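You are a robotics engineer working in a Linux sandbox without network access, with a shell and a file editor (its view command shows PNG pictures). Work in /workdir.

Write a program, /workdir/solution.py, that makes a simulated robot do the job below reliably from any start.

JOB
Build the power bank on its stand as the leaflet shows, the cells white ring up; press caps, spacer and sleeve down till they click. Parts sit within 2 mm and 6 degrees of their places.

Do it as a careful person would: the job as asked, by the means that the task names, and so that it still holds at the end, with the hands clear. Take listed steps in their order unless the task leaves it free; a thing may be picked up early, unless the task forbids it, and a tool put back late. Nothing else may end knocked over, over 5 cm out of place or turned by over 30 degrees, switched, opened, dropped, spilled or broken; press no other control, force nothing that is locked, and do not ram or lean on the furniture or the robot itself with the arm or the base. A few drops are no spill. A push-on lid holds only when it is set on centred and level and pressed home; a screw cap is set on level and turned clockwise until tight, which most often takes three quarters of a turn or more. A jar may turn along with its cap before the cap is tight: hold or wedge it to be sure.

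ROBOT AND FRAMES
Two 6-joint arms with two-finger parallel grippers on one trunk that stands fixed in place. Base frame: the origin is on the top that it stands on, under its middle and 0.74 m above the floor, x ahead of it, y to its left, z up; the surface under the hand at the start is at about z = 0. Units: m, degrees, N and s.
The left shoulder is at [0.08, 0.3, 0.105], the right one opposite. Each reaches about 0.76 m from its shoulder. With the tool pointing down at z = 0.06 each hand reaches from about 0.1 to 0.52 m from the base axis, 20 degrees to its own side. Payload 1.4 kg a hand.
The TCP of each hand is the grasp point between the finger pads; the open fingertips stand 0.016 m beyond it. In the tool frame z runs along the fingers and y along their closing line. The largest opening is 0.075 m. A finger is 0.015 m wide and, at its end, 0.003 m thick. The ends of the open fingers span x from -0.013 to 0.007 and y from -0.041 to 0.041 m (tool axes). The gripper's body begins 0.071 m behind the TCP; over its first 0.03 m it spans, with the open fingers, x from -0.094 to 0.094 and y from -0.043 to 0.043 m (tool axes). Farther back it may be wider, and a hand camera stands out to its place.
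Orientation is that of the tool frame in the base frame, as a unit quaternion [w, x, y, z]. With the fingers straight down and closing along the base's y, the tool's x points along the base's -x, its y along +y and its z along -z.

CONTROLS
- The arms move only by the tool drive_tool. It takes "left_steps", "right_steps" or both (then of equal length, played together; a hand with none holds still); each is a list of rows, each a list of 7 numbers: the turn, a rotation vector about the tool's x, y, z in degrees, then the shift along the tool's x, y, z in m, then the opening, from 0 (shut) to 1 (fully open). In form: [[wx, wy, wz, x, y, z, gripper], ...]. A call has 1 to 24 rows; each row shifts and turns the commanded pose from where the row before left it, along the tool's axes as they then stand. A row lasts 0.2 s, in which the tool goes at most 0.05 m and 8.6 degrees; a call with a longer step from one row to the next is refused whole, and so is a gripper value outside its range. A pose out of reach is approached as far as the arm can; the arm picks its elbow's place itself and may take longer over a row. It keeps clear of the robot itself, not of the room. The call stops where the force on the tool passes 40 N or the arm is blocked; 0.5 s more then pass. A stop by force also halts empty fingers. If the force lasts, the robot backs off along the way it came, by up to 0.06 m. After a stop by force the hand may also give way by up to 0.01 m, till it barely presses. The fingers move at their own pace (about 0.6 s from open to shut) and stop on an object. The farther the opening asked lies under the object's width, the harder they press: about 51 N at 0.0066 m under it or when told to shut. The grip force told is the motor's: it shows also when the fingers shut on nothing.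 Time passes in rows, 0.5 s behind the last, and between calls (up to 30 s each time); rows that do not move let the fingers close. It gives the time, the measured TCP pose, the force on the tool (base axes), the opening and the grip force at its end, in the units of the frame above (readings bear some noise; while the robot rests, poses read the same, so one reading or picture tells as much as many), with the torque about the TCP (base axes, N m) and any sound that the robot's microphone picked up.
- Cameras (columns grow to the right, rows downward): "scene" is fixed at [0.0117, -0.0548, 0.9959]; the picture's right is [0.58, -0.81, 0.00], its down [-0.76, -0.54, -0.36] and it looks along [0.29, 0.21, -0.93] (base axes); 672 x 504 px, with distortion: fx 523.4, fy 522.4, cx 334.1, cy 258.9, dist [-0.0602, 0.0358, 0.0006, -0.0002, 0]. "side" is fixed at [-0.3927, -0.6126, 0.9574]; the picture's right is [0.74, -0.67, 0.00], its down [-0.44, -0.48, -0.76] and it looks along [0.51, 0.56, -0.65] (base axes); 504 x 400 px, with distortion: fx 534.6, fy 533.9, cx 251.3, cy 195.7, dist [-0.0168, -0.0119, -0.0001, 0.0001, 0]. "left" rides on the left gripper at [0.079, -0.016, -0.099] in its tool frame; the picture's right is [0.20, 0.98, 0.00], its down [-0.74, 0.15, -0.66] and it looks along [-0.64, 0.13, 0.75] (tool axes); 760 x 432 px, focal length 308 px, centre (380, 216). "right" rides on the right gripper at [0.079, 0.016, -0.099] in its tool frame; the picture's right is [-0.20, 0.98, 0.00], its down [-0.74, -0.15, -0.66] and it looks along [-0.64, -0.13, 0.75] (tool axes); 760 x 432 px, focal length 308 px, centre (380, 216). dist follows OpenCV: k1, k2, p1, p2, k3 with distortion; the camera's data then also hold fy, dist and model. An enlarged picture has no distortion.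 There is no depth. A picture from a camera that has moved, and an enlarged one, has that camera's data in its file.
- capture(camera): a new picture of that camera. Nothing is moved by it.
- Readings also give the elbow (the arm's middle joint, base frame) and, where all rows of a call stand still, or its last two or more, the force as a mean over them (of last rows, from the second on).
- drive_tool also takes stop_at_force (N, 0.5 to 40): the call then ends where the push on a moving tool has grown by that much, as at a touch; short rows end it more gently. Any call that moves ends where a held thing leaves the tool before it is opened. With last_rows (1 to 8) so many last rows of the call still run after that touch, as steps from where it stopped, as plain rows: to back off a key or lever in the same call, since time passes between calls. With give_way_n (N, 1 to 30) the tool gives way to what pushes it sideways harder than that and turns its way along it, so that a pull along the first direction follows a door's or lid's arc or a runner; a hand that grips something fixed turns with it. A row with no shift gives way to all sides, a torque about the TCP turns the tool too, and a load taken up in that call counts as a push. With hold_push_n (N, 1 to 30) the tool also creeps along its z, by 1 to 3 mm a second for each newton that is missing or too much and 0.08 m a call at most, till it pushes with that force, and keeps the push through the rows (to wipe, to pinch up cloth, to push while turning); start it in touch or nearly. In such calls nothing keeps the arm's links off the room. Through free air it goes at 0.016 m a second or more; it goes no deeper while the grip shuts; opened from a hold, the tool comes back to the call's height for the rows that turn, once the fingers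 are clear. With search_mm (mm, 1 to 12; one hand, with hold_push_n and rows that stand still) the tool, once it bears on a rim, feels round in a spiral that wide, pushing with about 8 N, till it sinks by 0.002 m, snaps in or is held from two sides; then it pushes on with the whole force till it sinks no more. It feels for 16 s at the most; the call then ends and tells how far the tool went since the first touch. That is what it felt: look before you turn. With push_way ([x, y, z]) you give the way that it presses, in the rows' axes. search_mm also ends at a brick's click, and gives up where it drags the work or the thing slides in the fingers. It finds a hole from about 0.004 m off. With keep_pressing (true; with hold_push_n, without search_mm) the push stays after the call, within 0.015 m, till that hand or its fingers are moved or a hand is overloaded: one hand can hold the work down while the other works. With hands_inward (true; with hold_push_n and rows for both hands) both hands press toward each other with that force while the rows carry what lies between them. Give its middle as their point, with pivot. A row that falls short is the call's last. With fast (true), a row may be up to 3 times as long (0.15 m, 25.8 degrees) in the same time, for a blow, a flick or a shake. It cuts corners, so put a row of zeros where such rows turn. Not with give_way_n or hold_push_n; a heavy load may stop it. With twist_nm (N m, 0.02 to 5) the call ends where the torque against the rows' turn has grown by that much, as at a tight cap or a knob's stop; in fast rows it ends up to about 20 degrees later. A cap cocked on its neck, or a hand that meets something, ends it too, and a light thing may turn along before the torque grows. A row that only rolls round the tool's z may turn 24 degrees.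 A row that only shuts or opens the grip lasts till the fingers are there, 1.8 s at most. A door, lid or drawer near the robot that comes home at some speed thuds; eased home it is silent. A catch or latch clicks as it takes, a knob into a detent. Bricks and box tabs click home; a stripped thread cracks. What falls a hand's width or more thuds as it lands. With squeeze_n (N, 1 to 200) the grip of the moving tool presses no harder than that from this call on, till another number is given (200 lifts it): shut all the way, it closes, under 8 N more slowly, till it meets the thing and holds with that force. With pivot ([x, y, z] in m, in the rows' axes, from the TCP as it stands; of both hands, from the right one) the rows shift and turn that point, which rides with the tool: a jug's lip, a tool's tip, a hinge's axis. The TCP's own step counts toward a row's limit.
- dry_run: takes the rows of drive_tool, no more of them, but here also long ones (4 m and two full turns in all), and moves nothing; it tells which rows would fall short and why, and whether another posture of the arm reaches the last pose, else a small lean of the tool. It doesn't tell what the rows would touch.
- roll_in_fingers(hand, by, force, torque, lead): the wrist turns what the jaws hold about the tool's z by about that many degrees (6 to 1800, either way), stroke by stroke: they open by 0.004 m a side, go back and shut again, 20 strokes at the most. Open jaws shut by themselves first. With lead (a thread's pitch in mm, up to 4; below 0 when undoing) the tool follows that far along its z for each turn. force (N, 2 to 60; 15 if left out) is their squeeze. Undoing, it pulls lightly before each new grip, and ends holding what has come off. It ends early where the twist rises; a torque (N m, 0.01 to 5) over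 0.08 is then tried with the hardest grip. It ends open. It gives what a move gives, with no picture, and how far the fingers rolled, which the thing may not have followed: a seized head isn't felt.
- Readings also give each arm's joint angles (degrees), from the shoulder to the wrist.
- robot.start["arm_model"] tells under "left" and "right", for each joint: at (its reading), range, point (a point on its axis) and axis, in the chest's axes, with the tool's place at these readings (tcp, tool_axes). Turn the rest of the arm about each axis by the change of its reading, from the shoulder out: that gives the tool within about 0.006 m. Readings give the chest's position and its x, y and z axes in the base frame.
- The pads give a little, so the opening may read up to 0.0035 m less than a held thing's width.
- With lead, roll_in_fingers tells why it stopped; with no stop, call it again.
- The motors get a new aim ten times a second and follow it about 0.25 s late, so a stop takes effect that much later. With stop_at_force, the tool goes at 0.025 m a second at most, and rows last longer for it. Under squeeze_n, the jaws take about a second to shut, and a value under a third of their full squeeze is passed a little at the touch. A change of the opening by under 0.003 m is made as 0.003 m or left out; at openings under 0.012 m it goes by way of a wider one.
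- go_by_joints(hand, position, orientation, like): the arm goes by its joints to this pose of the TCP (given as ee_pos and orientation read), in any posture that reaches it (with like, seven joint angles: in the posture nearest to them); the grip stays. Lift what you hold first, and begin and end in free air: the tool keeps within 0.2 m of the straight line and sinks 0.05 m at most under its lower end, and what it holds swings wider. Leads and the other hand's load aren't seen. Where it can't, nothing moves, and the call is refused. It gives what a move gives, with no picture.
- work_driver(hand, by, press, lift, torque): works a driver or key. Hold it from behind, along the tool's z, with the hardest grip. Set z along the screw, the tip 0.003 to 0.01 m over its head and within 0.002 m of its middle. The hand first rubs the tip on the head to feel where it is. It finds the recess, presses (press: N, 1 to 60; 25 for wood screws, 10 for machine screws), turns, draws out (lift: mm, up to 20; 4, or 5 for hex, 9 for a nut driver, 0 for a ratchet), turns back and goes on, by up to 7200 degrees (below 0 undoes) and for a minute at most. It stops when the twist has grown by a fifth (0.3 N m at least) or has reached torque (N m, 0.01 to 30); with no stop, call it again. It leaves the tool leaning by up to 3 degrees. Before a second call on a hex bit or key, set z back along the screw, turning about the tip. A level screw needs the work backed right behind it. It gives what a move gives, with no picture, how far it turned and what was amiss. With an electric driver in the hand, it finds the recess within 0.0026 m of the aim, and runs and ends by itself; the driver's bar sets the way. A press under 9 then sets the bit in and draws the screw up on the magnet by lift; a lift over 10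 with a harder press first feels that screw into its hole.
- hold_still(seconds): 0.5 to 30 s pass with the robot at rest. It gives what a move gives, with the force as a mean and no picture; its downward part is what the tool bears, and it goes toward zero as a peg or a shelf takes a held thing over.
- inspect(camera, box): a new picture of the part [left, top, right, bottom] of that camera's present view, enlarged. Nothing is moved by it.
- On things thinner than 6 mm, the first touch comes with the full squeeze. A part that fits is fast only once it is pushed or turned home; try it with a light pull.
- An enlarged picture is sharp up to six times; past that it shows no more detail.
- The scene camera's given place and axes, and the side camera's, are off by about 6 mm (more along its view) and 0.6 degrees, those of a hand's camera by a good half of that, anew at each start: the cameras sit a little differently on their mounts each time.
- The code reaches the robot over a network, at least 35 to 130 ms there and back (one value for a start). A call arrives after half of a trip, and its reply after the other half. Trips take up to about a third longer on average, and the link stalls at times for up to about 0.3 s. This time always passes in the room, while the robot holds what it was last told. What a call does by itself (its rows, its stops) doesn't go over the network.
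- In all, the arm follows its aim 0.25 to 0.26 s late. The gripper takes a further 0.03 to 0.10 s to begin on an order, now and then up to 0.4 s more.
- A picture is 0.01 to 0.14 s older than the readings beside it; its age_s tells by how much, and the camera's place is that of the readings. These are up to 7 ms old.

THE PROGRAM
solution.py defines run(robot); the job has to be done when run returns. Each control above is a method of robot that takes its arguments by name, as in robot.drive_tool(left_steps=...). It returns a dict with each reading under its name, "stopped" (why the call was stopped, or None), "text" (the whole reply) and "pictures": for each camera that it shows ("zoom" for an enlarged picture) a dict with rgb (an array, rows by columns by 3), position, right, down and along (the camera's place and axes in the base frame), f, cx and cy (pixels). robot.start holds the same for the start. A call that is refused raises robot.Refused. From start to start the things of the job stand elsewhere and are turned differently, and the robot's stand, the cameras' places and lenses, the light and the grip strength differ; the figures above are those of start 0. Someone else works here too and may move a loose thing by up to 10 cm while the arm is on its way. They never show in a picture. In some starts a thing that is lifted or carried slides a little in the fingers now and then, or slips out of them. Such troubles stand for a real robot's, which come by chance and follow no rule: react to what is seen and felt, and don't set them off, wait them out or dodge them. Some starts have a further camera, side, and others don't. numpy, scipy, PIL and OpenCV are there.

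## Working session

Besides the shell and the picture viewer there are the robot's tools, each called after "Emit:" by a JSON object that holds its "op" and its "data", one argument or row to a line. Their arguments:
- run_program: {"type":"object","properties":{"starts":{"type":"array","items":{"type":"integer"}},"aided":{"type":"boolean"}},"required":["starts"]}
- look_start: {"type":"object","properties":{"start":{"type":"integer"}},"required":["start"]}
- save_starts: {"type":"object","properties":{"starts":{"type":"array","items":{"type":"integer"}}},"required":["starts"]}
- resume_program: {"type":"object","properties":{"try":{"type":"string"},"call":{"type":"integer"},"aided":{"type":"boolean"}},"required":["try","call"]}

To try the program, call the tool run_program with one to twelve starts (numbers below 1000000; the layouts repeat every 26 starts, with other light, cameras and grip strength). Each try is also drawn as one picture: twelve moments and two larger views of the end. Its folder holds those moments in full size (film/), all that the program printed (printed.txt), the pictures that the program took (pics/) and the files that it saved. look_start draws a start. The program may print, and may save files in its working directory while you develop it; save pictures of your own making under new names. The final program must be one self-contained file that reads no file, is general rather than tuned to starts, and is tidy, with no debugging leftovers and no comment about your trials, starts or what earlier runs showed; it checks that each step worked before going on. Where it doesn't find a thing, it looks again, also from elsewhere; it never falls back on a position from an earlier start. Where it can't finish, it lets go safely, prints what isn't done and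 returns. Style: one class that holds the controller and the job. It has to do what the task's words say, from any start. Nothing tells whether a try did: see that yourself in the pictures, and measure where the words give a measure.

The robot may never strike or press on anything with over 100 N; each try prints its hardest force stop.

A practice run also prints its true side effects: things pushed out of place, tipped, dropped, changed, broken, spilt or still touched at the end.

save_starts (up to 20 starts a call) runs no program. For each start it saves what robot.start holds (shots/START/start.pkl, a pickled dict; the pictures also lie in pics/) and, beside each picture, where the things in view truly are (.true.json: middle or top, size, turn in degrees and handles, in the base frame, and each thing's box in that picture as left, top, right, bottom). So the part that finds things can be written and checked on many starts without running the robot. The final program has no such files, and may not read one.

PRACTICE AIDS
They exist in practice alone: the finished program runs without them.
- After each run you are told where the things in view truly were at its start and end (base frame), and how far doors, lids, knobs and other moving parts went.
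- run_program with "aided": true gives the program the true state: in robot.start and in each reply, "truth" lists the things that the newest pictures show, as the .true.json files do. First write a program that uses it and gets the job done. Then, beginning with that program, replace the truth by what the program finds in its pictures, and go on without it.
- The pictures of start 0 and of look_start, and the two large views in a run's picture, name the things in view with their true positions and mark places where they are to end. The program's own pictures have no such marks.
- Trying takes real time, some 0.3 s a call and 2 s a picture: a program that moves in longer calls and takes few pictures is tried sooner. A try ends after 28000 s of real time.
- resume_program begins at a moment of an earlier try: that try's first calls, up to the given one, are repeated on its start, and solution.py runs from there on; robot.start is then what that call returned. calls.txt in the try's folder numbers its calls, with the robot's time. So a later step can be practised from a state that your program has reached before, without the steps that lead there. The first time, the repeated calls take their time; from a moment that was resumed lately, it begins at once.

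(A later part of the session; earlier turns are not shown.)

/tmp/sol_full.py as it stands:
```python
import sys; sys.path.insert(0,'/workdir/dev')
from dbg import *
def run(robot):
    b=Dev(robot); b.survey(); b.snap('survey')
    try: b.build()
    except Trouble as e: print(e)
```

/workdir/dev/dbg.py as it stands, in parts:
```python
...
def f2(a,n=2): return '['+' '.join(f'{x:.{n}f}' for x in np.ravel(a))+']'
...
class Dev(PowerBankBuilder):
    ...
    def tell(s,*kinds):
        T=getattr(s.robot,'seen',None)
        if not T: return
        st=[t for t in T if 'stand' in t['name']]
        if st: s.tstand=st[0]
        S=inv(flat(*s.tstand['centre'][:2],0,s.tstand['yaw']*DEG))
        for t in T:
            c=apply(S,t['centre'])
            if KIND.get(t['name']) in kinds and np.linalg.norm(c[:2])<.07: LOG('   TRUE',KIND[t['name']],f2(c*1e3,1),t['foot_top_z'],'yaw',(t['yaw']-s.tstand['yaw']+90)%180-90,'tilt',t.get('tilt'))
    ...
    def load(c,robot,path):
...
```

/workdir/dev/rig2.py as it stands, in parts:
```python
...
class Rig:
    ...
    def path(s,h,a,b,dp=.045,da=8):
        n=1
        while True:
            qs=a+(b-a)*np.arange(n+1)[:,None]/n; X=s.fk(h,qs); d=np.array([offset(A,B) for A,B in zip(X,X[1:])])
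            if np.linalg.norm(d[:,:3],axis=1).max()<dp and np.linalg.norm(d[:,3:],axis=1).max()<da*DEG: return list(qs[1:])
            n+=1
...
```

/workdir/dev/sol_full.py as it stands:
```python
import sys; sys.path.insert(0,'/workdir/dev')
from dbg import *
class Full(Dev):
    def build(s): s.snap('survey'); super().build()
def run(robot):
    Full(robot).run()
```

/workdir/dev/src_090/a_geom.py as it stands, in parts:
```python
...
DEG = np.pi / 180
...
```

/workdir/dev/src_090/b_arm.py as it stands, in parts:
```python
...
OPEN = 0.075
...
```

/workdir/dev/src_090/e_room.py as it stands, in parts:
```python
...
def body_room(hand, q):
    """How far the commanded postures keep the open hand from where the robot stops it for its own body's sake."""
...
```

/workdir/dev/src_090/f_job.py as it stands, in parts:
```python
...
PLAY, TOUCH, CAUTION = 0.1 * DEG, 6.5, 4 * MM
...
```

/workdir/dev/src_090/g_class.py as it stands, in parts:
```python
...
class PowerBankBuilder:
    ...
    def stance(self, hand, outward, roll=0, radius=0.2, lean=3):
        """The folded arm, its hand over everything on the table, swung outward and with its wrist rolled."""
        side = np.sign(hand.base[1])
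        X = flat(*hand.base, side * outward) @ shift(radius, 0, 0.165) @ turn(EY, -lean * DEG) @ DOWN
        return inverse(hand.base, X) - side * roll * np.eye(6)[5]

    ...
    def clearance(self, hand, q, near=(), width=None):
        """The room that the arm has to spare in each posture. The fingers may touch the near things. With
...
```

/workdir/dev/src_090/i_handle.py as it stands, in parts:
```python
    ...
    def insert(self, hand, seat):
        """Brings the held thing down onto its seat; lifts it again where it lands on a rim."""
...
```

```bash
cd /workdir && sed -n 360,693p src/i_handle.py; sed -n 80,120p dev/dbg.py
```

```text
    def count_parts(self, view):
        """Makes sure that the parts which are about to be covered are still in their seats."""
        for thing in itertools.chain(*self.uppermost()[:1]):
            fit = self.measure(view, thing, STILL)
            if fit and fit.share > 0.5 and fit.match < 0.3:
                self.miss(thing)
                raise Trouble(f'the {thing.kind} has left its seat')

    def insert(self, hand, seat):
        """Brings the held thing down onto its seat; lifts it again where it lands on a rim."""
        thing, part = hand.held, hand.held.part
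        self.attempt = (hand.name, self.place_of(thing, seat) @ inv(thing.pose))
        for _ in range(3):
            self.regard(hand, self.place_of(thing, seat, part.lead + 0.008))
            view = self.photograph(hand.camera)
            if thing.kind == 'cell' and thing.strayed and self.read_ends([view], thing):
                raise Trouble('the cell is upside down')
            if thing.kind == 'dust cap':  # its guides are so near the camera that the arm's errors show the most
                self.loosen(hand, WANDER)
                self.seek(view, self.guides(thing)[0])
            if not self.find_place(view, thing):
                raise Trouble('the stand is not in sight')
            self.count_parts(view)
            self.sink(hand, seat, self.align(hand, seat))
            if self.clicked:
                return
            self.watch(hand)
            aside, height, _ = self.misfit(thing, seat)
            if aside < 1.6 * MM if part.sink <= 2 * MM else aside < 3.5 * MM and height < part.lead - part.sink / 2:
                if part.lead > 0.01:
                    self.glide(hand, self.place_of(thing, seat, -0.004) @ inv(thing.pose), 0.015, scatter=None)
                return
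            self.rise(hand, max(part.lead - height, 0) + 0.015)
        raise Trouble(f'the {thing.kind} does not go in')

    def press(self, hand):
        """Bears down ever harder, till it clicks, pushes hard enough or is stopped. Each joint is sent ahead by
        what it yields to a plumb push, since the soft wrist would otherwise make the push slant and tip the pack."""
        start = hand.aim
        touch = inverse(hand.base, shift(z=-self.give(hand)) @ forward(hand.base, start))
        at_tips = adjoint(shift(z=-TIP)) @ jacobian(hand.base, hand.read + hand.error.sum(0))
        yielding = -self.pose(hand)[2, :3] @ at_tips[:3] / STIFFNESS
        self.unsure(self.stand, 1, 0, 0, 0.5)
        try:
            for force in np.arange(0, 45, 2.5):
                self.send(hand, [np.clip(touch + force * yielding, *LIMITS)] * 2)
                self.note('press', force / 1000, self.push(hand) / 1000, self.pose(hand)[2, 3])
                if self.clicked or self.push(hand) > 36:
                    break
        except Trouble:
            if 'left the tool' in self.reading['text']:
                raise
            if not hand.anchored:
                return
        self.send(hand, np.linspace(hand.aim, start, 4)[1:])

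    def relax(self, hand):
        """Takes the load off a held part, since a loaded catch would throw it out as the fingers open."""
        self.send(hand, [hand.read + hand.sag - 0.8 * hand.friction * SHOULDER_ONLY] * 2)

    def tap(self, hand, thing, grip, along, height, gap):
        """Presses a part home with the fingertips."""
        touch = shift(along, 0, height) @ touching(grip)
        self.grip(hand, gap, squeeze_n=20)
        self.glide(hand, shift(z=0.012) @ self.pose(thing) @ touch)
        view = self.photograph(hand.camera, self.guides(thing)[:1] + [thing])
        self.find_place(view, thing)
        if thing.kind != 'foot cap':
            self.observe(view, thing)
        self.lower(hand, shift(z=0.002) @ self.pose(thing) @ touch, 0.01)
        self.glide(hand, shift(z=-0.004) @ self.pose(thing) @ touch, 0.012, scatter=None)
        self.press(hand)
        self.rise(hand, 0.03)
        self.grip(hand, 0.045)

    def check(self, hand, thing, seat):
        """Looks whether the thing, let go, is on its seat. The foot cap doesn't show in the stand's dark pocket."""
        self.restart(thing, self.stand, inv(self.pose(self.stand)) @ self.place_of(thing, seat, 1 * MM), STILL)
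        self.unsure(thing, 1.5, 2.5, 2, 1.5)
        view = self.photograph(hand.camera, self.guides(thing) + [thing])
        in_sight = self.find_place(view, thing)
        if thing.kind == 'foot cap':
            return in_sight
        if not self.observe(view, thing, 0.6, (STILL, spread(5, 5, 5, 6, 5, 0.01 if thing.kind == 'cell' else 5))):
            self.miss(thing)
            raise Trouble(f'the {thing.kind} is not where it was let go')
        return self.on_seat(thing, seat)

    def on_seat(self, thing, seat):
        aside, height, tilt = self.misfit(thing, seat)
        return aside < 2.5 * MM and height < 3 * MM and tilt < (1.9 if thing.kind == 'plate' else 4) * DEG

    def count_in(self, thing, seat):
        """Takes the thing as fitted; one that has snapped in sits exactly."""
        thing.seat, thing.last, self.clicked = seat, None, False
        if thing.part.snaps:
            self.restart(thing, self.stand, seat, spread(0.3, 0.3, 0.3, 0.3, 0.2, 0.3))
        else:
            self.attach(thing, self.stand)
            self.expect(self.stand, thing, seat, 0.6, 0.6, 0.6, 1, 0.5, 0.7)

    def set_on(self, hand, seat):
        """Puts the held thing on its seat and lets go of it, unless it slips out right there."""
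        thing, part = hand.held, hand.held.part
        try:
            self.insert(hand, seat)
            if part.pushed and not self.clicked:
                self.press(hand)
            if part.snaps and not self.clicked:
                self.relax(hand)
            self.release(hand, self.stand, 0.007 if thing.kind in ('foot cap', 'plate') else 0.018)
        except Trouble:
            if thing.last is None or np.linalg.norm(apply(inv(self.pose(self.stand) @ seat), thing.last)[:2]) > 0.008:
                raise
            print(f'The {thing.kind} has slipped out right over its place.')
            thing.last = None
            self.grip(hand, 0.045)
            self.rise(hand, 0.025)

    def fit(self, hand, seat):
        """Fits the held thing. A part that snaps in is home once it has clicked, whatever then stops the arm;
        any other is home when it is seen to be."""
        thing, part, grip, self.clicked = hand.held, hand.held.part, inv(hand.held.pose), False
        try:
            self.set_on(hand, seat)
            seated = self.clicked or self.check(hand, thing, seat)
            for tap in part.taps:
                if seated and not self.clicked:
                    self.tap(hand, thing, grip, *tap)
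        except self.setbacks:
            if part.snaps and self.clicked:
                hand.held = None
                self.count_in(thing, seat)
            raise
        self.note('fitted', thing, seated, self.clicked)
        if not (self.clicked if part.snaps else seated):
            thing.strayed |= not part.snaps
            raise Trouble(f'the {thing.kind} is not home')
        self.count_in(thing, seat)

    # ------------------------------------------------------------ the job

    def loose(self, part):
        """The loose parts of a kind; where none is known, it is looked for from ever other places."""
        for lookout in LOOKOUTS:
            if things := [t for t in self.found(part.kind) if t.seat is None]:
                return things
            self.look_around(lookout)
        for thing in self.things:
            thing.tried = []
        self.troubles[len(self.built())] += 3
        raise Trouble(f'no {part.kind} is in sight')

    def nearest_seat(self, thing):
        return min(self.free_seats(thing.part), key=lambda seat: self.misfit(thing, seat)[0])

    def coax(self, part):
        """Rakes a part that lies askew in the foot cap, whose walls keep the fingers from its edges, to its seat."""
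        for _ in range(3):
            thing = self.loose(part)[0]
            aside, _, tilt = self.misfit(thing, seat := self.nearest_seat(thing))
            if self.on_seat(thing, seat) or aside > 0.02 or tilt > 40 * DEG:
                return
            self.rake(thing, *self.way_in(thing, seat))

    def press_in(self, cap):
        """Presses a foot cap that lies in the stand's dark pocket, from wherever a hand has the most room."""
        aside, height, tilt = self.misfit(cap, seat := self.nearest_seat(cap))
        if aside > 0.01 or height > 3.5 * MM or tilt > 8 * DEG:
            return
        self.restart(cap, self.stand, seat @ shift(z=MM), STILL)
        if self.clicked:
            return
        holds, taps = (FLIPS[:, None] @ cap.part.grips[cap.part.fitting]).reshape(-1, 4, 4), cap.part.taps
        X = self.pose(cap) @ [[shift(along, 0, up) @ touching(grip) for grip in holds] for along, up, _ in taps]
        costs = self.strain(X, 0.04) + 30 * np.abs(taps[:, :1])
        costs = self.crowding(shift(z=-0.008) @ X, 0.04, costs, [cap, self.stand], 2 * MM)
        h, t, k = np.unravel_index(costs.argmin(), costs.shape)
        hand = self.hands[h]
        self.note('PRESS IN', hand.name, t, k, costs.min() / 1000)
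        self.attempt, hand.opening = (hand.name, X[t, k]), 0.045
        self.park(self.mate(hand))
        self.travel(hand, self.posture(hand, shift(z=0.04) @ X[t, k]))
        if not self.find_place(self.photograph(hand.camera), cap):
            raise Trouble('the stand is not in sight')
        self.tap(hand, cap, holds[k], *taps[t])
        if not self.clicked:
            self.failures.append(self.attempt)
            self.miss(cap)

    def fallen_home(self, part):
        """Counts in a part that is seen on a free seat and has clicked or needs no press; tells if there is one."""
        if part.kind == 'foot cap':
            self.press_in(self.loose(part)[0])
        if part.kind == 'plate':
            self.coax(part)
        for thing, seat in itertools.product(self.loose(part), self.free_seats(part)):
            if (self.clicked if part.snaps else thing.strayed) and self.on_seat(thing, seat):
                self.count_in(thing, seat)
                return True
        return False

    def fetch(self, part):
        """Gets a loose part of this kind into a hand that can fit it; gives the hand and the seat."""
        things = self.loose(part)
        for reluctance in (0, 6, 12, 24, 48, 96):
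            if part.kind == 'sleeve' and self.pose(things[0])[2, 2] < -0.7:
                self.relabel(things[0], ENDS[1])
            if part.kind == 'sleeve' and self.pose(things[0])[2, 2] < 0.7:
                self.stand_up(things[0], 3 * reluctance)
                continue
            leg = min((self.plan(t, reluctance) for t in things), key=lambda leg: leg.cost)
            self.note('plan', leg)
            things = [leg.thing]
            if leg.effort > 18 and (way := self.way_out(leg.thing, leg.effort + 5 - reluctance)):
                self.rake(leg.thing, *way)
                things = self.loose(part)
                continue
            self.pick(leg)
            if leg.seat is not None:
                return leg.hand, leg.seat
            self.set_aside(leg.hand)
        raise Trouble(f'the {part.kind} cannot be brought to the stand')

    def look_around(self, lookout):
        """Looks what has gone from its place, and where it is."""
        views = self.views_from(*lookout)
        for thing in self.found():
            if thing is self.stand:
                self.find_stand(views[-1])
            elif thing.parent is None:
                pushed = level_spread(self.pose(thing), 5, 5, 0.1, 0.1, 0.1, 6)
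                if not self.observe(views[-1], thing, 0.8, (STILL, pushed)) and self.gone(views[-1], thing):
                    self.miss(thing)
        self.search(views)
        for thing in self.things:
            if thing.last is not None or thing.pose is None and thing.part.seats:
                self.track_down(thing, views)
        if all(thing.last is None for thing in self.things):
            self.review(views[-1])

    def review(self, overview):
        """Looks, from the top down, whether uncovered parts that only rest in their seats have been knocked off."""
        top = apply(self.pose(self.stand), EZ * self.stack_height())
        if any(self.distance(thing, top) < 0.005 for thing in self.found() if thing.seat is None):
            return
        for things in self.uppermost():
            fallen = [thing for thing in things if not self.in_place(thing, overview)]
            for thing in fallen:
                self.miss(thing)
            if len(fallen) < len(things):
                return

    def let_go(self):
        """Draws the hands back from whatever they are close to, and sets down what they hold."""
        for hand in self.hands:
            if hand.held and self.width(hand) < 0.4 * hand.bite:
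                self.lose(hand)
            if not hand.held and self.width(hand) > hand.opening + 2 * MM:
                self.grip(hand, self.width(hand) + 0.008)
            higher = shift(z=0.03) @ self.pose(hand)
            if self.clearance(hand, hand.read) < 0 < body_room(hand, self.posture(hand, higher)):
                self.rise(hand, 0.03)
        for hand in self.hands:
            if hand.held:
                self.put_down(hand, self.easy_spot(hand) if hand.held.home is None else hand.held.home)

    def recover(self):
        """After a trouble: notes the grip that failed, frees the hands, and looks what has changed."""
        self.failures += [self.attempt] * bool(self.attempt)
        self.attempt = None
        self.let_go()
        self.look_around(LOOKOUTS[0])

    def wanted(self):
        """The parts that are still to be fitted, in the leaflet's order."""
        return [part for part in PARTS.values() if len(self.built(part.kind)) < len(part.seats)]

    def build(self):
        calm = True
        while self.wanted():
            part = self.wanted()[0]
            try:
                if not calm:
                    self.recover()
                    calm = True
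                elif not self.fallen_home(part):
                    self.fit(*self.fetch(part))
                    self.caution = CAUTION
                    self.note('done', part)
            except self.setbacks as trouble:
                print(f'{part.kind}: {trouble}')
                self.note('TROUBLE', str(trouble))
                calm = False
                self.troubles[len(self.built())] += 1
                if self.troubles.max() >= 16:
                    raise Trouble(f'the {part.kind} could not be fitted') from trouble

    def withdraw(self):
        """Sets down whatever is still held, and folds the arms away from the stand."""
        for _ in range(3):
            try:
                self.let_go()
                for hand in self.hands:
                    self.park(hand, -45 if self.pose(self.stand)[1, 3] / hand.base[1] > 1.2 else 60)
                return
            except self.setbacks as trouble:
                print(f'withdrawing: {trouble}')

    def report(self):
        """Prints what isn't done, after a last look whether the closed pack still stands."""
        if not all(self.observe(self.overview(), cap, 0.6, (STILL, SHOVE)) for cap in self.built('top cap')):
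            print('The pack is not seen on its stand.')
        missing = [part.kind for part in self.wanted()]
        print('Not fitted: ' + ', '.join(missing) + '.' if missing else 'All parts are fitted.')

    def note(self, *what):
        pass

    def run(self):
        try:
            self.survey()
            try:
                self.build()
            finally:
                self.withdraw()
        except self.setbacks as trouble:
            print(f'Giving up: {trouble}.')
        self.report()


def run(robot):
    PowerBankBuilder(robot).run()
    def load(c,robot,path):
        s=c.__new__(c); s.__dict__=pickle.load(open(path,'rb')); s.robot=Counter(robot,s.n) if robot else Record(n=0)
        s.setbacks=(Trouble,np.linalg.LinAlgError)+((robot.Refused,) if robot else ())
        for t in s.things:
            t.shape=MODELS[t.kind]; t.part=PARTS[t.kind]
            if not hasattr(t,'seat'): t.seat=np.eye(4) if t.kind=='stand' else None if not t.built else min((x@F for x in t.part.seats for F in FLIPS),key=lambda X:np.abs(X-t.pose).sum())
        if not any(t.kind=='holder' for t in s.things): s.things.insert(7,s.new_node('holder',None,None,np.eye(6),shape=MODELS['holder'],part=PARTS['holder'],seat=None,last=None))
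        s.__dict__.setdefault('ribs',[]); s.__dict__.setdefault('bins',np.zeros(COLUMNS.shape[:2],bool)); s.__dict__.setdefault('clicked',False); s.__dict__.setdefault('troubles',np.zeros(16,int)); s.__dict__.setdefault('caution',.004); s.__dict__.setdefault('failures',[]); s.__dict__.setdefault('attempt',None); s.__dict__.setdefault('cards',np.zeros(COLUMNS.shape[:2],bool))
        for t in s.things: t.__dict__.setdefault('last',None); t.__dict__.setdefault('tried',[]); t.__dict__.setdefault('strayed',False)
        for h in s.hands:
            h.__dict__.setdefault('anchored',True)
            if not hasattr(h,'lag_cov'): h.lag_cov=np.tile(np.diag([0.3 * DEG, 0.15 * DEG]) ** 2, (6, 1, 1))
        for v in getattr(s,'views',None) or []: v.image=cv2.imdecode(v.image,1).astype(np.float32)/.8
        if not robot: s.keep=False
        elif 'left_joint angles' in robot.start:
            old=s.reading; s.reading=robot.start
            d=max(np.abs(s.joints(h.name)-h.read).max()/DEG+100*abs(s.width(h)-old[h.name+'_width'])*5 for h in s.hands); LOG('LOAD diff %.2f'%d)
            assert d<2,'replay diverged %.1f'%d
            s.take_reading(robot.start)
        else: s.reading=dict(s.reading)
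        return s

class Dropper(Dev):
    """opens the fingers somewhere on a carry"""
    chance=0.; rng=np.random.default_rng()
    def send(s,hand,aims,**o):
        who=[sys._getframe(k).f_code.co_name for k in (1,2,3,4) ]
        if hand.held and s.chance and ('rise' in who or 'travel' in who) and s.rng.random()<(s.chance*.25 if 'rise' in who else s.chance):
            k=s.rng.integers(min(3,len(aims)-1),len(aims)); rows=[]; keep=hand.opening; s.chance=0
            X=forward(hand.base,np.array([hand.aim]+list(aims[:k+2])))
            for j,(A,B) in enumerate(zip(X,X[1:])):
                d=offset(A,B); rows.append([*(d[3:]/DEG).tolist(),*d[:3].tolist(),(keep if j<k-1 else s.width(hand)+.005)/.075])
            for f in range(0,len(rows),24): s.take_reading(s.robot.drive_tool(**{hand.name+'_steps':rows[f:f+24]}))
            hand.aim=aims[:k+2][-1]; hand.opening=s.width(hand); LOG(s.robot.n,'INJECT',who[2:],k,len(aims),s.reading['text'].count('thud'))
            s.lose(hand); raise Trouble('injected drop')
        return super().send(hand,aims,**o)
    only=None
    def loose(s,part): return [s.only] if s.only is not None else super().loose(part)

class Camp(Dev):
    """full build in which the fingers open by chance on a carry"""
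```

```bash
cd /workdir && cat > dev/sol_peek.py <<'E'
def run(robot):
    s=robot.start
    print('\n'.join(l[:400] for l in s['text'].split('\n') if l.startswith(('left_ee','left_ori','left_joint','left_width','left_contact')) or not l.startswith(('left_','right_','chest'))))
E
cp dev/sol_full.py solution.py
```

```text
(no output)
```

Emit:
{"op": "run_program", "data": {
  "starts": [283]
}}

```text
start 283: the program crashed; ended at 71 s after 73 calls; force stops 0; side effects: none; picture: runs/091_start283/film.png
truly, at the start (base frame, m): steel assembly stand middle [0.315, 0.148, 0.009], turned 98.0 degrees; copper contact plate middle [0.259, 0.344, 0.015], turned -85.0 degrees; purple round cell middle [0.235, -0.059, 0.033], turned -90.0 degrees; purple round cell middle [0.138, -0.085, 0.033], turned 78.0 degrees; purple round cell middle [0.141, -0.131, 0.033], turned -151.0 degrees; purple round cell middle [0.464, -0.19, 0.033], turned 124.0 degrees; purple round cell middle [0.474, -0.108, 0.033], turned -23.0 degrees; red cell bridge middle [0.111, 0.169, 0.008], turned -175.0 degrees; green charger board middle [0.371, 0.354, 0.018], turned -85.0 degrees; black foot cap middle [0.203, 0.339, 0.018], turned -85.0 degrees; white cell spacer middle [0.472, 0.197, 0.011], turned 93.0 degrees; blue metal sleeve middle [0.42, -0.038, 0.043], turned -90.0 degrees; grey top cap middle [0.098, 0.089, 0.004], turned 10.0 degrees; orange dust cap middle [0.423, 0.18, 0.005], turned -18.0 degrees; orange dust cap middle [0.429, 0.091, 0.005], turned -43.0 degrees; teal phone back middle [0.324, -0.39, 0.031], turned -90.0 degrees
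truly, at the end (base frame, m): steel assembly stand middle [0.315, 0.148, 0.009], turned 98.0 degrees; copper contact plate middle [0.259, 0.344, 0.015], turned -85.0 degrees; purple round cell middle [0.235, -0.059, 0.033], turned -90.0 degrees; purple round cell middle [0.138, -0.085, 0.033], turned 78.0 degrees; purple round cell middle [0.141, -0.131, 0.033], turned -151.0 degrees; purple round cell middle [0.464, -0.19, 0.033], turned 124.0 degrees; purple round cell middle [0.474, -0.108, 0.033], turned -23.0 degrees; red cell bridge middle [0.111, 0.169, 0.008], turned -175.0 degrees; green charger board middle [0.371, 0.354, 0.018], turned -85.0 degrees; black foot cap middle [0.208, 0.332, 0.018], turned -94.0 degrees; white cell spacer middle [0.472, 0.197, 0.011], turned 93.0 degrees; blue metal sleeve middle [0.42, -0.038, 0.043], turned -90.0 degrees; grey top cap middle [0.098, 0.089, 0.004], turned 10.0 degrees; orange dust cap middle [0.423, 0.18, 0.005], turned -18.0 degrees; orange dust cap middle [0.429, 0.091, 0.005], turned -43.0 degrees; long parts board middle [0.287, 0.346, 0.007], turned -85.0 degrees
foot cap: the left arm was stopped: stopped in row 10 (left hand): the held thing left the tool; the commanded pose is now the measured one
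Traceback (most recent call last):
  File "solution.py", line 6, in run
    Full(robot).run()
    ~~~~~~~~~~~~~~~^^
  File "ALL", line 2817, in run
    self.build()
    ~~~~~~~~~~^^
  File "solution.py", line 4, in build
    def build(s): s.snap('survey'); super().build()
                                    ~~~~~~~~~~~~~^^
  File "ALL", line 2778, in build
    self.recover()
    ~~~~~~~~~~~~^^
  File "ALL", line 2766, in recover
    self.look_around(LOOKOUTS[0])
    ~~~~~~~~~~~~~~~~^^^^^^^^^^^^^
  File "ALL", line 2731, in look_around
    self.track_down(thing, views)
    ~~~~~~~~~~~~~~~^^^^^^^^^^^^^^
  File "ALL", line 1581, in track_down
    if self.examine(thing, X, views):
       ~~~~~~~~~~~~^^^^^^^^^^^^^^^^^
  File "ALL", line 1574, in examine
    self.note('closeup', thing, wide, close, views, [X for X, _ in poses])
    ~~~~~~~~~^^^^^^^^^^^^^^^^^^^^^^^^^^^^^^^^^^^^^^^^^^^^^^^^^^^^^^^^^^^^^
  File "/workdir/dev/dbg.py", line 38, in note
    s.views=[pack(v) for v in a[1]+a[2]+a[3]]; s.extra=(s.things.index(a[0]) if False else [t is a[0] for t in s.things].index(True),a[4],s.true(a[0])); s.snap('close%d'%n); s.views=None
                                                                                                                                          ~~~~~~^^^^^^
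  File "/workdir/dev/dbg.py", line 61, in true
    T=[u for u in getattr(s.robot,'seen',None) or [] if KIND.get(u['name'])==t.kind]
                  ^^^^^^^^^^^^^^^^^^^^^^^^^^^^^^^^^^
TypeError: 'function' object is not iterable
```

```bash
cd /workdir && cp dev/cand_090.py solution.py; ls runs | tail -2
```

```text
090_start283
091_start283
```

```bash
cd /workdir && sed -i "s/T=\[u for u in getattr(s.robot,'seen',None) or \[\]/T=[u for u in s.robot.__dict__.get('seen') or []/; s/T=getattr(s.robot,'seen',None)/T=s.robot.__dict__.get('seen')/" dev/dbg.py && cp dev/sol_peek.py solution.py
```

```text
(no output)
```

Emit:
{"op": "resume_program", "data": {
  "try": "090_start283",
  "call": 249
}}

```text
start 283: the program ran to its end; ended at 363 s after 0 calls; force stops 0; side effects: bank cell2 is still touched; picture: runs/092_start283/film.png
truly, at the start (base frame, m): steel assembly stand middle [0.315, 0.148, 0.009], turned 98.0 degrees; copper contact plate middle [0.259, 0.344, 0.015], turned -85.0 degrees; purple round cell middle [0.235, -0.059, 0.033], turned -90.0 degrees; purple round cell middle [0.138, -0.085, 0.033], turned 78.0 degrees; purple round cell middle [0.141, -0.131, 0.033], turned -151.0 degrees; purple round cell middle [0.464, -0.19, 0.033], turned 124.0 degrees; purple round cell middle [0.474, -0.108, 0.033], turned -23.0 degrees; red cell bridge middle [0.111, 0.169, 0.008], turned -175.0 degrees; green charger board middle [0.371, 0.354, 0.018], turned -85.0 degrees; black foot cap middle [0.203, 0.339, 0.018], turned -85.0 degrees; white cell spacer middle [0.472, 0.197, 0.011], turned 93.0 degrees; blue metal sleeve middle [0.42, -0.038, 0.043], turned -90.0 degrees; grey top cap middle [0.098, 0.089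, 0.004], turned 10.0 degrees; orange dust cap middle [0.423, 0.18, 0.005], turned -18.0 degrees; orange dust cap middle [0.429, 0.091, 0.005], turned -43.0 degrees; teal phone back middle [0.324, -0.39, 0.031], turned -90.0 degrees
truly, at the end (base frame, m): steel assembly stand middle [0.315, 0.148, 0.009], turned 98.0 degrees; copper contact plate middle [0.314, 0.149, 0.021], turned 98.0 degrees; purple round cell middle [0.317, 0.128, 0.055], turned -169.0 degrees; purple round cell middle [0.321, 0.107, 0.055], turned 17.0 degrees; purple round cell middle [0.133, -0.125, 0.047], turned -166.0 degrees; purple round cell middle [0.464, -0.19, 0.033], turned 124.0 degrees; purple round cell middle [0.474, -0.108, 0.033], turned -23.0 degrees; red cell bridge middle [0.111, 0.169, 0.008], turned -175.0 degrees; green charger board middle [0.371, 0.354, 0.018], turned -85.0 degrees; black foot cap middle [0.315, 0.148, 0.019], turned -82.0 degrees; white cell spacer middle [0.315, 0.148, 0.032], turned 98.0 degrees; blue metal sleeve middle [0.42, -0.038, 0.043], turned -90.0 degrees; grey top cap middle [0.098, 0.089, 0.004], turned 10.0 degrees; orange dust cap middle [0.423, 0.18, 0.005], turned -18.0 degrees; orange dust cap middle [0.429, 0.091, 0.005], turned -43.0 degrees; new socket board middle [0.289, -0.255, 0.015], turned -90.0 degrees
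clock: 362.8
left_ee_pos: [0.1232, -0.1275, 0.0971]
left_orientation: [0.409, -0.135, 0.902, -0.032]
left_contact_force: [1.3, 2.8, -2.3]
left_width: 0.0171
left_joint angles: [94.5, 38.9, 0.0, 64.4, 86.2, 137.7, 115.7]
left joints allow a turn about the tool's z of: [10.0, 0.0]
```

Emit:
{"op": "resume_program", "data": {
  "try": "090_start283",
  "call": 254
}}

```text
start 283: the program ran to its end; ended at 365 s after 0 calls; force stops 0; side effects: bank cell2 is still touched; picture: runs/093_start283/film.png
truly, at the start (base frame, m): steel assembly stand middle [0.315, 0.148, 0.009], turned 98.0 degrees; copper contact plate middle [0.259, 0.344, 0.015], turned -85.0 degrees; purple round cell middle [0.235, -0.059, 0.033], turned -90.0 degrees; purple round cell middle [0.138, -0.085, 0.033], turned 78.0 degrees; purple round cell middle [0.141, -0.131, 0.033], turned -151.0 degrees; purple round cell middle [0.464, -0.19, 0.033], turned 124.0 degrees; purple round cell middle [0.474, -0.108, 0.033], turned -23.0 degrees; red cell bridge middle [0.111, 0.169, 0.008], turned -175.0 degrees; green charger board middle [0.371, 0.354, 0.018], turned -85.0 degrees; black foot cap middle [0.203, 0.339, 0.018], turned -85.0 degrees; white cell spacer middle [0.472, 0.197, 0.011], turned 93.0 degrees; blue metal sleeve middle [0.42, -0.038, 0.043], turned -90.0 degrees; grey top cap middle [0.098, 0.089, 0.004], turned 10.0 degrees; orange dust cap middle [0.423, 0.18, 0.005], turned -18.0 degrees; orange dust cap middle [0.429, 0.091, 0.005], turned -43.0 degrees; teal phone back middle [0.324, -0.39, 0.031], turned -90.0 degrees
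truly, at the end (base frame, m): steel assembly stand middle [0.315, 0.148, 0.009], turned 98.0 degrees; copper contact plate middle [0.314, 0.149, 0.021], turned 98.0 degrees; purple round cell middle [0.317, 0.128, 0.055], turned -169.0 degrees; purple round cell middle [0.321, 0.107, 0.055], turned 17.0 degrees; purple round cell middle [0.139, -0.132, 0.034], turned -167.0 degrees; purple round cell middle [0.464, -0.19, 0.033], turned 124.0 degrees; purple round cell middle [0.474, -0.108, 0.033], turned -23.0 degrees; red cell bridge middle [0.111, 0.169, 0.008], turned -175.0 degrees; green charger board middle [0.371, 0.354, 0.018], turned -85.0 degrees; black foot cap middle [0.315, 0.148, 0.019], turned -82.0 degrees; white cell spacer middle [0.315, 0.148, 0.032], turned 98.0 degrees; blue metal sleeve middle [0.42, -0.038, 0.043], turned -90.0 degrees; grey top cap middle [0.098, 0.089, 0.004], turned 10.0 degrees; orange dust cap middle [0.423, 0.18, 0.005], turned -18.0 degrees; orange dust cap middle [0.429, 0.091, 0.005], turned -43.0 degrees; new socket board middle [0.289, -0.255, 0.015], turned -90.0 degrees
every row is in reach
```

Emit:
{"op": "resume_program", "data": {
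  "try": "090_start283",
  "call": 263
}}

```text
start 283: the program ran to its end; ended at 373 s after 0 calls; force stops 0; side effects: bank cell2 is still touched; picture: runs/094_start283/film.png
truly, at the start (base frame, m): steel assembly stand middle [0.315, 0.148, 0.009], turned 98.0 degrees; copper contact plate middle [0.259, 0.344, 0.015], turned -85.0 degrees; purple round cell middle [0.235, -0.059, 0.033], turned -90.0 degrees; purple round cell middle [0.138, -0.085, 0.033], turned 78.0 degrees; purple round cell middle [0.141, -0.131, 0.033], turned -151.0 degrees; purple round cell middle [0.464, -0.19, 0.033], turned 124.0 degrees; purple round cell middle [0.474, -0.108, 0.033], turned -23.0 degrees; red cell bridge middle [0.111, 0.169, 0.008], turned -175.0 degrees; green charger board middle [0.371, 0.354, 0.018], turned -85.0 degrees; black foot cap middle [0.203, 0.339, 0.018], turned -85.0 degrees; white cell spacer middle [0.472, 0.197, 0.011], turned 93.0 degrees; blue metal sleeve middle [0.42, -0.038, 0.043], turned -90.0 degrees; grey top cap middle [0.098, 0.089, 0.004], turned 10.0 degrees; orange dust cap middle [0.423, 0.18, 0.005], turned -18.0 degrees; orange dust cap middle [0.429, 0.091, 0.005], turned -43.0 degrees; teal phone back middle [0.324, -0.39, 0.031], turned -90.0 degrees
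truly, at the end (base frame, m): steel assembly stand middle [0.315, 0.148, 0.009], turned 98.0 degrees; copper contact plate middle [0.314, 0.149, 0.021], turned 98.0 degrees; purple round cell middle [0.317, 0.128, 0.055], turned -169.0 degrees; purple round cell middle [0.321, 0.107, 0.055], turned 17.0 degrees; purple round cell middle [0.137, -0.143, 0.121], turned -172.0 degrees; purple round cell middle [0.464, -0.19, 0.033], turned 124.0 degrees; purple round cell middle [0.474, -0.108, 0.033], turned -23.0 degrees; red cell bridge middle [0.111, 0.169, 0.008], turned -175.0 degrees; green charger board middle [0.371, 0.354, 0.018], turned -85.0 degrees; black foot cap middle [0.315, 0.148, 0.019], turned -82.0 degrees; white cell spacer middle [0.315, 0.148, 0.032], turned 98.0 degrees; blue metal sleeve middle [0.42, -0.038, 0.043], turned -90.0 degrees; grey top cap middle [0.098, 0.089, 0.004], turned 10.0 degrees; orange dust cap middle [0.423, 0.18, 0.005], turned -18.0 degrees; orange dust cap middle [0.429, 0.091, 0.005], turned -43.0 degrees; teal phone back middle [0.324, -0.39, 0.031], turned -90.0 degrees
clock: 373.4
left_ee_pos: [0.1291, -0.1384, 0.1715]
left_orientation: [0.431, -0.136, 0.885, -0.113]
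left_contact_force: [0.0, -1.1, -2.4]
left_width: 0.0171
left_joint angles: [95.1, 32.7, 0.0, 59.5, 86.6, 142.9, 111.9]
left joints allow a turn about the tool's z of: [10.0, 0.0]
```

Emit:
{"op": "resume_program", "data": {
  "try": "090_start283",
  "call": 264
}}

```text
start 283: the program ran to its end; ended at 379 s after 0 calls; force stops 0; side effects: bank cell2 is still touched; picture: runs/095_start283/film.png
truly, at the start (base frame, m): steel assembly stand middle [0.315, 0.148, 0.009], turned 98.0 degrees; copper contact plate middle [0.259, 0.344, 0.015], turned -85.0 degrees; purple round cell middle [0.235, -0.059, 0.033], turned -90.0 degrees; purple round cell middle [0.138, -0.085, 0.033], turned 78.0 degrees; purple round cell middle [0.141, -0.131, 0.033], turned -151.0 degrees; purple round cell middle [0.464, -0.19, 0.033], turned 124.0 degrees; purple round cell middle [0.474, -0.108, 0.033], turned -23.0 degrees; red cell bridge middle [0.111, 0.169, 0.008], turned -175.0 degrees; green charger board middle [0.371, 0.354, 0.018], turned -85.0 degrees; black foot cap middle [0.203, 0.339, 0.018], turned -85.0 degrees; white cell spacer middle [0.472, 0.197, 0.011], turned 93.0 degrees; blue metal sleeve middle [0.42, -0.038, 0.043], turned -90.0 degrees; grey top cap middle [0.098, 0.089, 0.004], turned 10.0 degrees; orange dust cap middle [0.423, 0.18, 0.005], turned -18.0 degrees; orange dust cap middle [0.429, 0.091, 0.005], turned -43.0 degrees; teal phone back middle [0.324, -0.39, 0.031], turned -90.0 degrees
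truly, at the end (base frame, m): steel assembly stand middle [0.315, 0.148, 0.009], turned 98.0 degrees; copper contact plate middle [0.314, 0.149, 0.021], turned 98.0 degrees; purple round cell middle [0.317, 0.128, 0.055], turned -169.0 degrees; purple round cell middle [0.321, 0.107, 0.055], turned 17.0 degrees; purple round cell middle [0.137, -0.143, 0.122], turned -172.0 degrees; purple round cell middle [0.464, -0.19, 0.033], turned 124.0 degrees; purple round cell middle [0.474, -0.108, 0.033], turned -23.0 degrees; red cell bridge middle [0.111, 0.169, 0.008], turned -175.0 degrees; green charger board middle [0.371, 0.354, 0.018], turned -85.0 degrees; black foot cap middle [0.315, 0.148, 0.019], turned -82.0 degrees; white cell spacer middle [0.315, 0.148, 0.032], turned 98.0 degrees; blue metal sleeve middle [0.42, -0.038, 0.043], turned -90.0 degrees; grey top cap middle [0.098, 0.089, 0.004], turned 10.0 degrees; orange dust cap middle [0.423, 0.18, 0.005], turned -18.0 degrees; orange dust cap middle [0.429, 0.091, 0.005], turned -43.0 degrees; new socket board middle [0.289, -0.255, 0.015], turned -90.0 degrees
clock: 379.0
left_ee_pos: [0.1291, -0.1383, 0.1725]
left_orientation: [0.431, -0.135, 0.885, -0.115]
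left_contact_force: [-0.1, -1.4, -2.2]
left_width: 0.0171
left_joint angles: [95.1, 32.6, 0.0, 59.4, 86.7, 142.9, 111.9]
right joints allow a turn about the tool's z of: [10.0, -10.0]
```

Emit:
{"op": "resume_program", "data": {
  "try": "090_start283",
  "call": 270
}}

```text
start 283: the program ran to its end; ended at 401 s after 0 calls; force stops 0; side effects: bank cell2 is still touched; picture: runs/096_start283/film.png
truly, at the start (base frame, m): steel assembly stand middle [0.315, 0.148, 0.009], turned 98.0 degrees; copper contact plate middle [0.259, 0.344, 0.015], turned -85.0 degrees; purple round cell middle [0.235, -0.059, 0.033], turned -90.0 degrees; purple round cell middle [0.138, -0.085, 0.033], turned 78.0 degrees; purple round cell middle [0.141, -0.131, 0.033], turned -151.0 degrees; purple round cell middle [0.464, -0.19, 0.033], turned 124.0 degrees; purple round cell middle [0.474, -0.108, 0.033], turned -23.0 degrees; red cell bridge middle [0.111, 0.169, 0.008], turned -175.0 degrees; green charger board middle [0.371, 0.354, 0.018], turned -85.0 degrees; black foot cap middle [0.203, 0.339, 0.018], turned -85.0 degrees; white cell spacer middle [0.472, 0.197, 0.011], turned 93.0 degrees; blue metal sleeve middle [0.42, -0.038, 0.043], turned -90.0 degrees; grey top cap middle [0.098, 0.089, 0.004], turned 10.0 degrees; orange dust cap middle [0.423, 0.18, 0.005], turned -18.0 degrees; orange dust cap middle [0.429, 0.091, 0.005], turned -43.0 degrees; teal phone back middle [0.324, -0.39, 0.031], turned -90.0 degrees
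truly, at the end (base frame, m): steel assembly stand middle [0.315, 0.148, 0.009], turned 98.0 degrees; copper contact plate middle [0.314, 0.149, 0.021], turned 98.0 degrees; purple round cell middle [0.317, 0.128, 0.055], turned -169.0 degrees; purple round cell middle [0.321, 0.107, 0.055], turned 17.0 degrees; purple round cell middle [0.151, -0.178, 0.197], turned 157.0 degrees; purple round cell middle [0.464, -0.19, 0.033], turned 124.0 degrees; purple round cell middle [0.474, -0.108, 0.033], turned -23.0 degrees; red cell bridge middle [0.111, 0.169, 0.008], turned -175.0 degrees; green charger board middle [0.371, 0.354, 0.018], turned -85.0 degrees; black foot cap middle [0.315, 0.148, 0.019], turned -82.0 degrees; white cell spacer middle [0.315, 0.148, 0.032], turned 98.0 degrees; blue metal sleeve middle [0.42, -0.038, 0.043], turned -90.0 degrees; grey top cap middle [0.098, 0.089, 0.004], turned 10.0 degrees; orange dust cap middle [0.423, 0.18, 0.005], turned -18.0 degrees; orange dust cap middle [0.429, 0.091, 0.005], turned -43.0 degrees; teal phone back middle [0.324, -0.39, 0.031], turned -90.0 degrees
clock: 401.2
left_ee_pos: [0.1522, -0.1759, 0.2482]
left_orientation: [0.346, 0.155, 0.914, -0.143]
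left_contact_force: [0.5, 0.7, -1.9]
left_width: 0.0171
left_joint angles: [86.5, 38.8, 0.0, 28.0, 83.8, 124.3, 58.0]
left hand out of reach, approached as far as the arm can: row 20 (row 20: the arm would meet the other arm; short by 0.011 m and 5.0 degrees)
left joints allow a turn about the tool's z of: [0.0, -50.0]
```

Emit:
{"op": "resume_program", "data": {
  "try": "090_start283",
  "call": 293
}}

```text
start 283: the program ran to its end; ended at 460 s after 0 calls; force stops 0; side effects: bank cell2 is still touched; picture: runs/097_start283/film.png
truly, at the start (base frame, m): steel assembly stand middle [0.315, 0.148, 0.009], turned 98.0 degrees; copper contact plate middle [0.259, 0.344, 0.015], turned -85.0 degrees; purple round cell middle [0.235, -0.059, 0.033], turned -90.0 degrees; purple round cell middle [0.138, -0.085, 0.033], turned 78.0 degrees; purple round cell middle [0.141, -0.131, 0.033], turned -151.0 degrees; purple round cell middle [0.464, -0.19, 0.033], turned 124.0 degrees; purple round cell middle [0.474, -0.108, 0.033], turned -23.0 degrees; red cell bridge middle [0.111, 0.169, 0.008], turned -175.0 degrees; green charger board middle [0.371, 0.354, 0.018], turned -85.0 degrees; black foot cap middle [0.203, 0.339, 0.018], turned -85.0 degrees; white cell spacer middle [0.472, 0.197, 0.011], turned 93.0 degrees; blue metal sleeve middle [0.42, -0.038, 0.043], turned -90.0 degrees; grey top cap middle [0.098, 0.089, 0.004], turned 10.0 degrees; orange dust cap middle [0.423, 0.18, 0.005], turned -18.0 degrees; orange dust cap middle [0.429, 0.091, 0.005], turned -43.0 degrees; teal phone back middle [0.324, -0.39, 0.031], turned -90.0 degrees
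truly, at the end (base frame, m): steel assembly stand middle [0.315, 0.148, 0.009], turned 98.0 degrees; copper contact plate middle [0.314, 0.149, 0.021], turned 98.0 degrees; purple round cell middle [0.317, 0.128, 0.055], turned -169.0 degrees; purple round cell middle [0.321, 0.107, 0.055], turned 17.0 degrees; purple round cell middle [0.179, -0.16, 0.177], turned 168.0 degrees; purple round cell middle [0.464, -0.19, 0.033], turned 124.0 degrees; purple round cell middle [0.474, -0.108, 0.033], turned -23.0 degrees; red cell bridge middle [0.111, 0.169, 0.008], turned -175.0 degrees; green charger board middle [0.371, 0.354, 0.018], turned -85.0 degrees; black foot cap middle [0.315, 0.148, 0.019], turned -82.0 degrees; white cell spacer middle [0.315, 0.148, 0.032], turned 98.0 degrees; blue metal sleeve middle [0.42, -0.038, 0.043], turned -90.0 degrees; grey top cap middle [0.098, 0.089, 0.004], turned 10.0 degrees; orange dust cap middle [0.423, 0.18, 0.005], turned -18.0 degrees; orange dust cap middle [0.429, 0.091, 0.005], turned -43.0 degrees; teal phone back middle [0.324, -0.39, 0.031], turned -90.0 degrees
clock: 460.2
left_ee_pos: [0.1697, -0.1602, 0.2281]
left_orientation: [0.423, 0.093, 0.898, -0.07]
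left_contact_force: [0.9, 3.0, -3.4]
left_width: 0.0171
left_joint angles: [88.3, 39.7, 0.0, 33.4, 87.1, 137.9, 67.6]
left hand out of reach, approached as far as the arm can: row 19 (row 19: the arm would meet the other arm; short by 0.02 m and 5.0 degrees)
left joints allow a turn about the tool's z of: [0.0, -40.0]
```

```bash
cd /workdir && cp dev/cand_090.py solution.py; ls runs | tail -7
```

```text
091_start283
092_start283
093_start283
094_start283
095_start283
096_start283
097_start283
```

```bash
cd /workdir && export OMP_NUM_THREADS=1 && ls runs/090_start283/pics | grep png | tail -22 | tr '\n' ' '; ls runs/0[78]*/state_survey.pkl | tail -3; cat > /tmp/p.py <<'E'
import sys; sys.path.insert(0,'/workdir/dev')
from dbg import *
import glob
f=sorted(glob.glob('/workdir/runs/091_start283/state_survey.pkl'))[-1]
b=Dev.load(None,f)
for h in b.hands:
    st=np.array([b.stance(h,a*DEG,0) for a in np.linspace(60,0,5)])
    print(h.name,'body',f2(body_room(h,st)*1e3,1))
    for c in (1,2,3,4):
        b.caution=c*CAUTION
        print(c,f2(b.clearance(h,st,width=OPEN)*1e3,1))
E
cd /tmp && python3 p.py; grep -n "CAUTION" /workdir/src/f_job.py
```

```text
218_zoom.png 221_zoom.png 223_zoom.png 230_zoom.png 231_zoom.png 233_zoom.png 235_zoom.png 237_zoom.png 240_zoom.png 242_zoom.png 247_zoom.png 250_zoom.png 251_zoom.png 254_zoom.png 256_zoom.png 262_zoom.png 265_zoom.png 266_zoom.png 267_zoom.png 270_zoom.png 278_zoom.png 282_zoom.png runs/086_start8/state_survey.pkl
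runs/088_start265/state_survey.pkl
runs/089_start265/state_survey.pkl
left body [45.0 45.0 45.0 45.0 45.0]
1 [-276.3 -179.7 35.7 41.2 41.2]
2 [-276.3 -179.7 35.7 37.2 37.2]
3 [-276.3 -179.7 33.2 33.2 33.2]
4 [-276.3 -179.7 29.2 29.2 29.2]
right body [45.0 45.0 45.0 45.0 45.0]
1 [41.4 41.4 41.4 41.4 41.4]
2 [37.4 37.4 37.4 37.4 37.4]
3 [33.4 33.4 33.4 33.4 33.4]
4 [29.4 29.4 29.4 29.4 29.4]
121:PLAY, TOUCH, CAUTION = 0.1 * DEG, 6.5, 4 * MM
```

```bash
cd /workdir && python3 - <<'E'
import cv2,numpy as np
n=[223,230,231,233,235,237,240,242,247,250,251,254,256,262,265,266,267,270,278,282]
ims=[]
for k in n[-16:]:
    a=cv2.imread(f'runs/090_start283/pics/{k}_zoom.png'); a=cv2.resize(a,(456,259)); cv2.putText(a,str(k),(5,20),0,.7,(0,255,255),2); ims.append(a)
cv2.imwrite('v/a.png',np.vstack([np.hstack(ims[i:i+4]) for i in range(0,16,4)]))
E
sed -n 186,216p runs/090_start283/calls.txt | tr '\n' ';'
```

```text
186 266.6 s drive_tool;187 266.6 s inspect;188 269.3 s drive_tool;189 270.6 s drive_tool;190 272.6 s drive_tool;191 272.6 s inspect;192 278.7 s drive_tool;193 278.7 s inspect;194 280.1 s drive_tool;195 280.1 s inspect;196 282.5 s drive_tool;197 284.5 s drive_tool;198 286.8 s drive_tool;199 292.6 s drive_tool;200 294.5 s drive_tool;201 294.6 s inspect;202 294.7 s inspect;203 299.2 s drive_tool;204 299.3 s inspect;205 302.8 s drive_tool;206 302.8 s inspect;207 306.6 s drive_tool;208 306.7 s inspect;209 310.4 s drive_tool;210 310.4 s inspect;211 313.9 s drive_tool;212 313.9 s inspect;213 316.4 s drive_tool;214 317.1 s drive_tool;215 317.9 s drive_tool;216 318.6 s drive_tool;
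```

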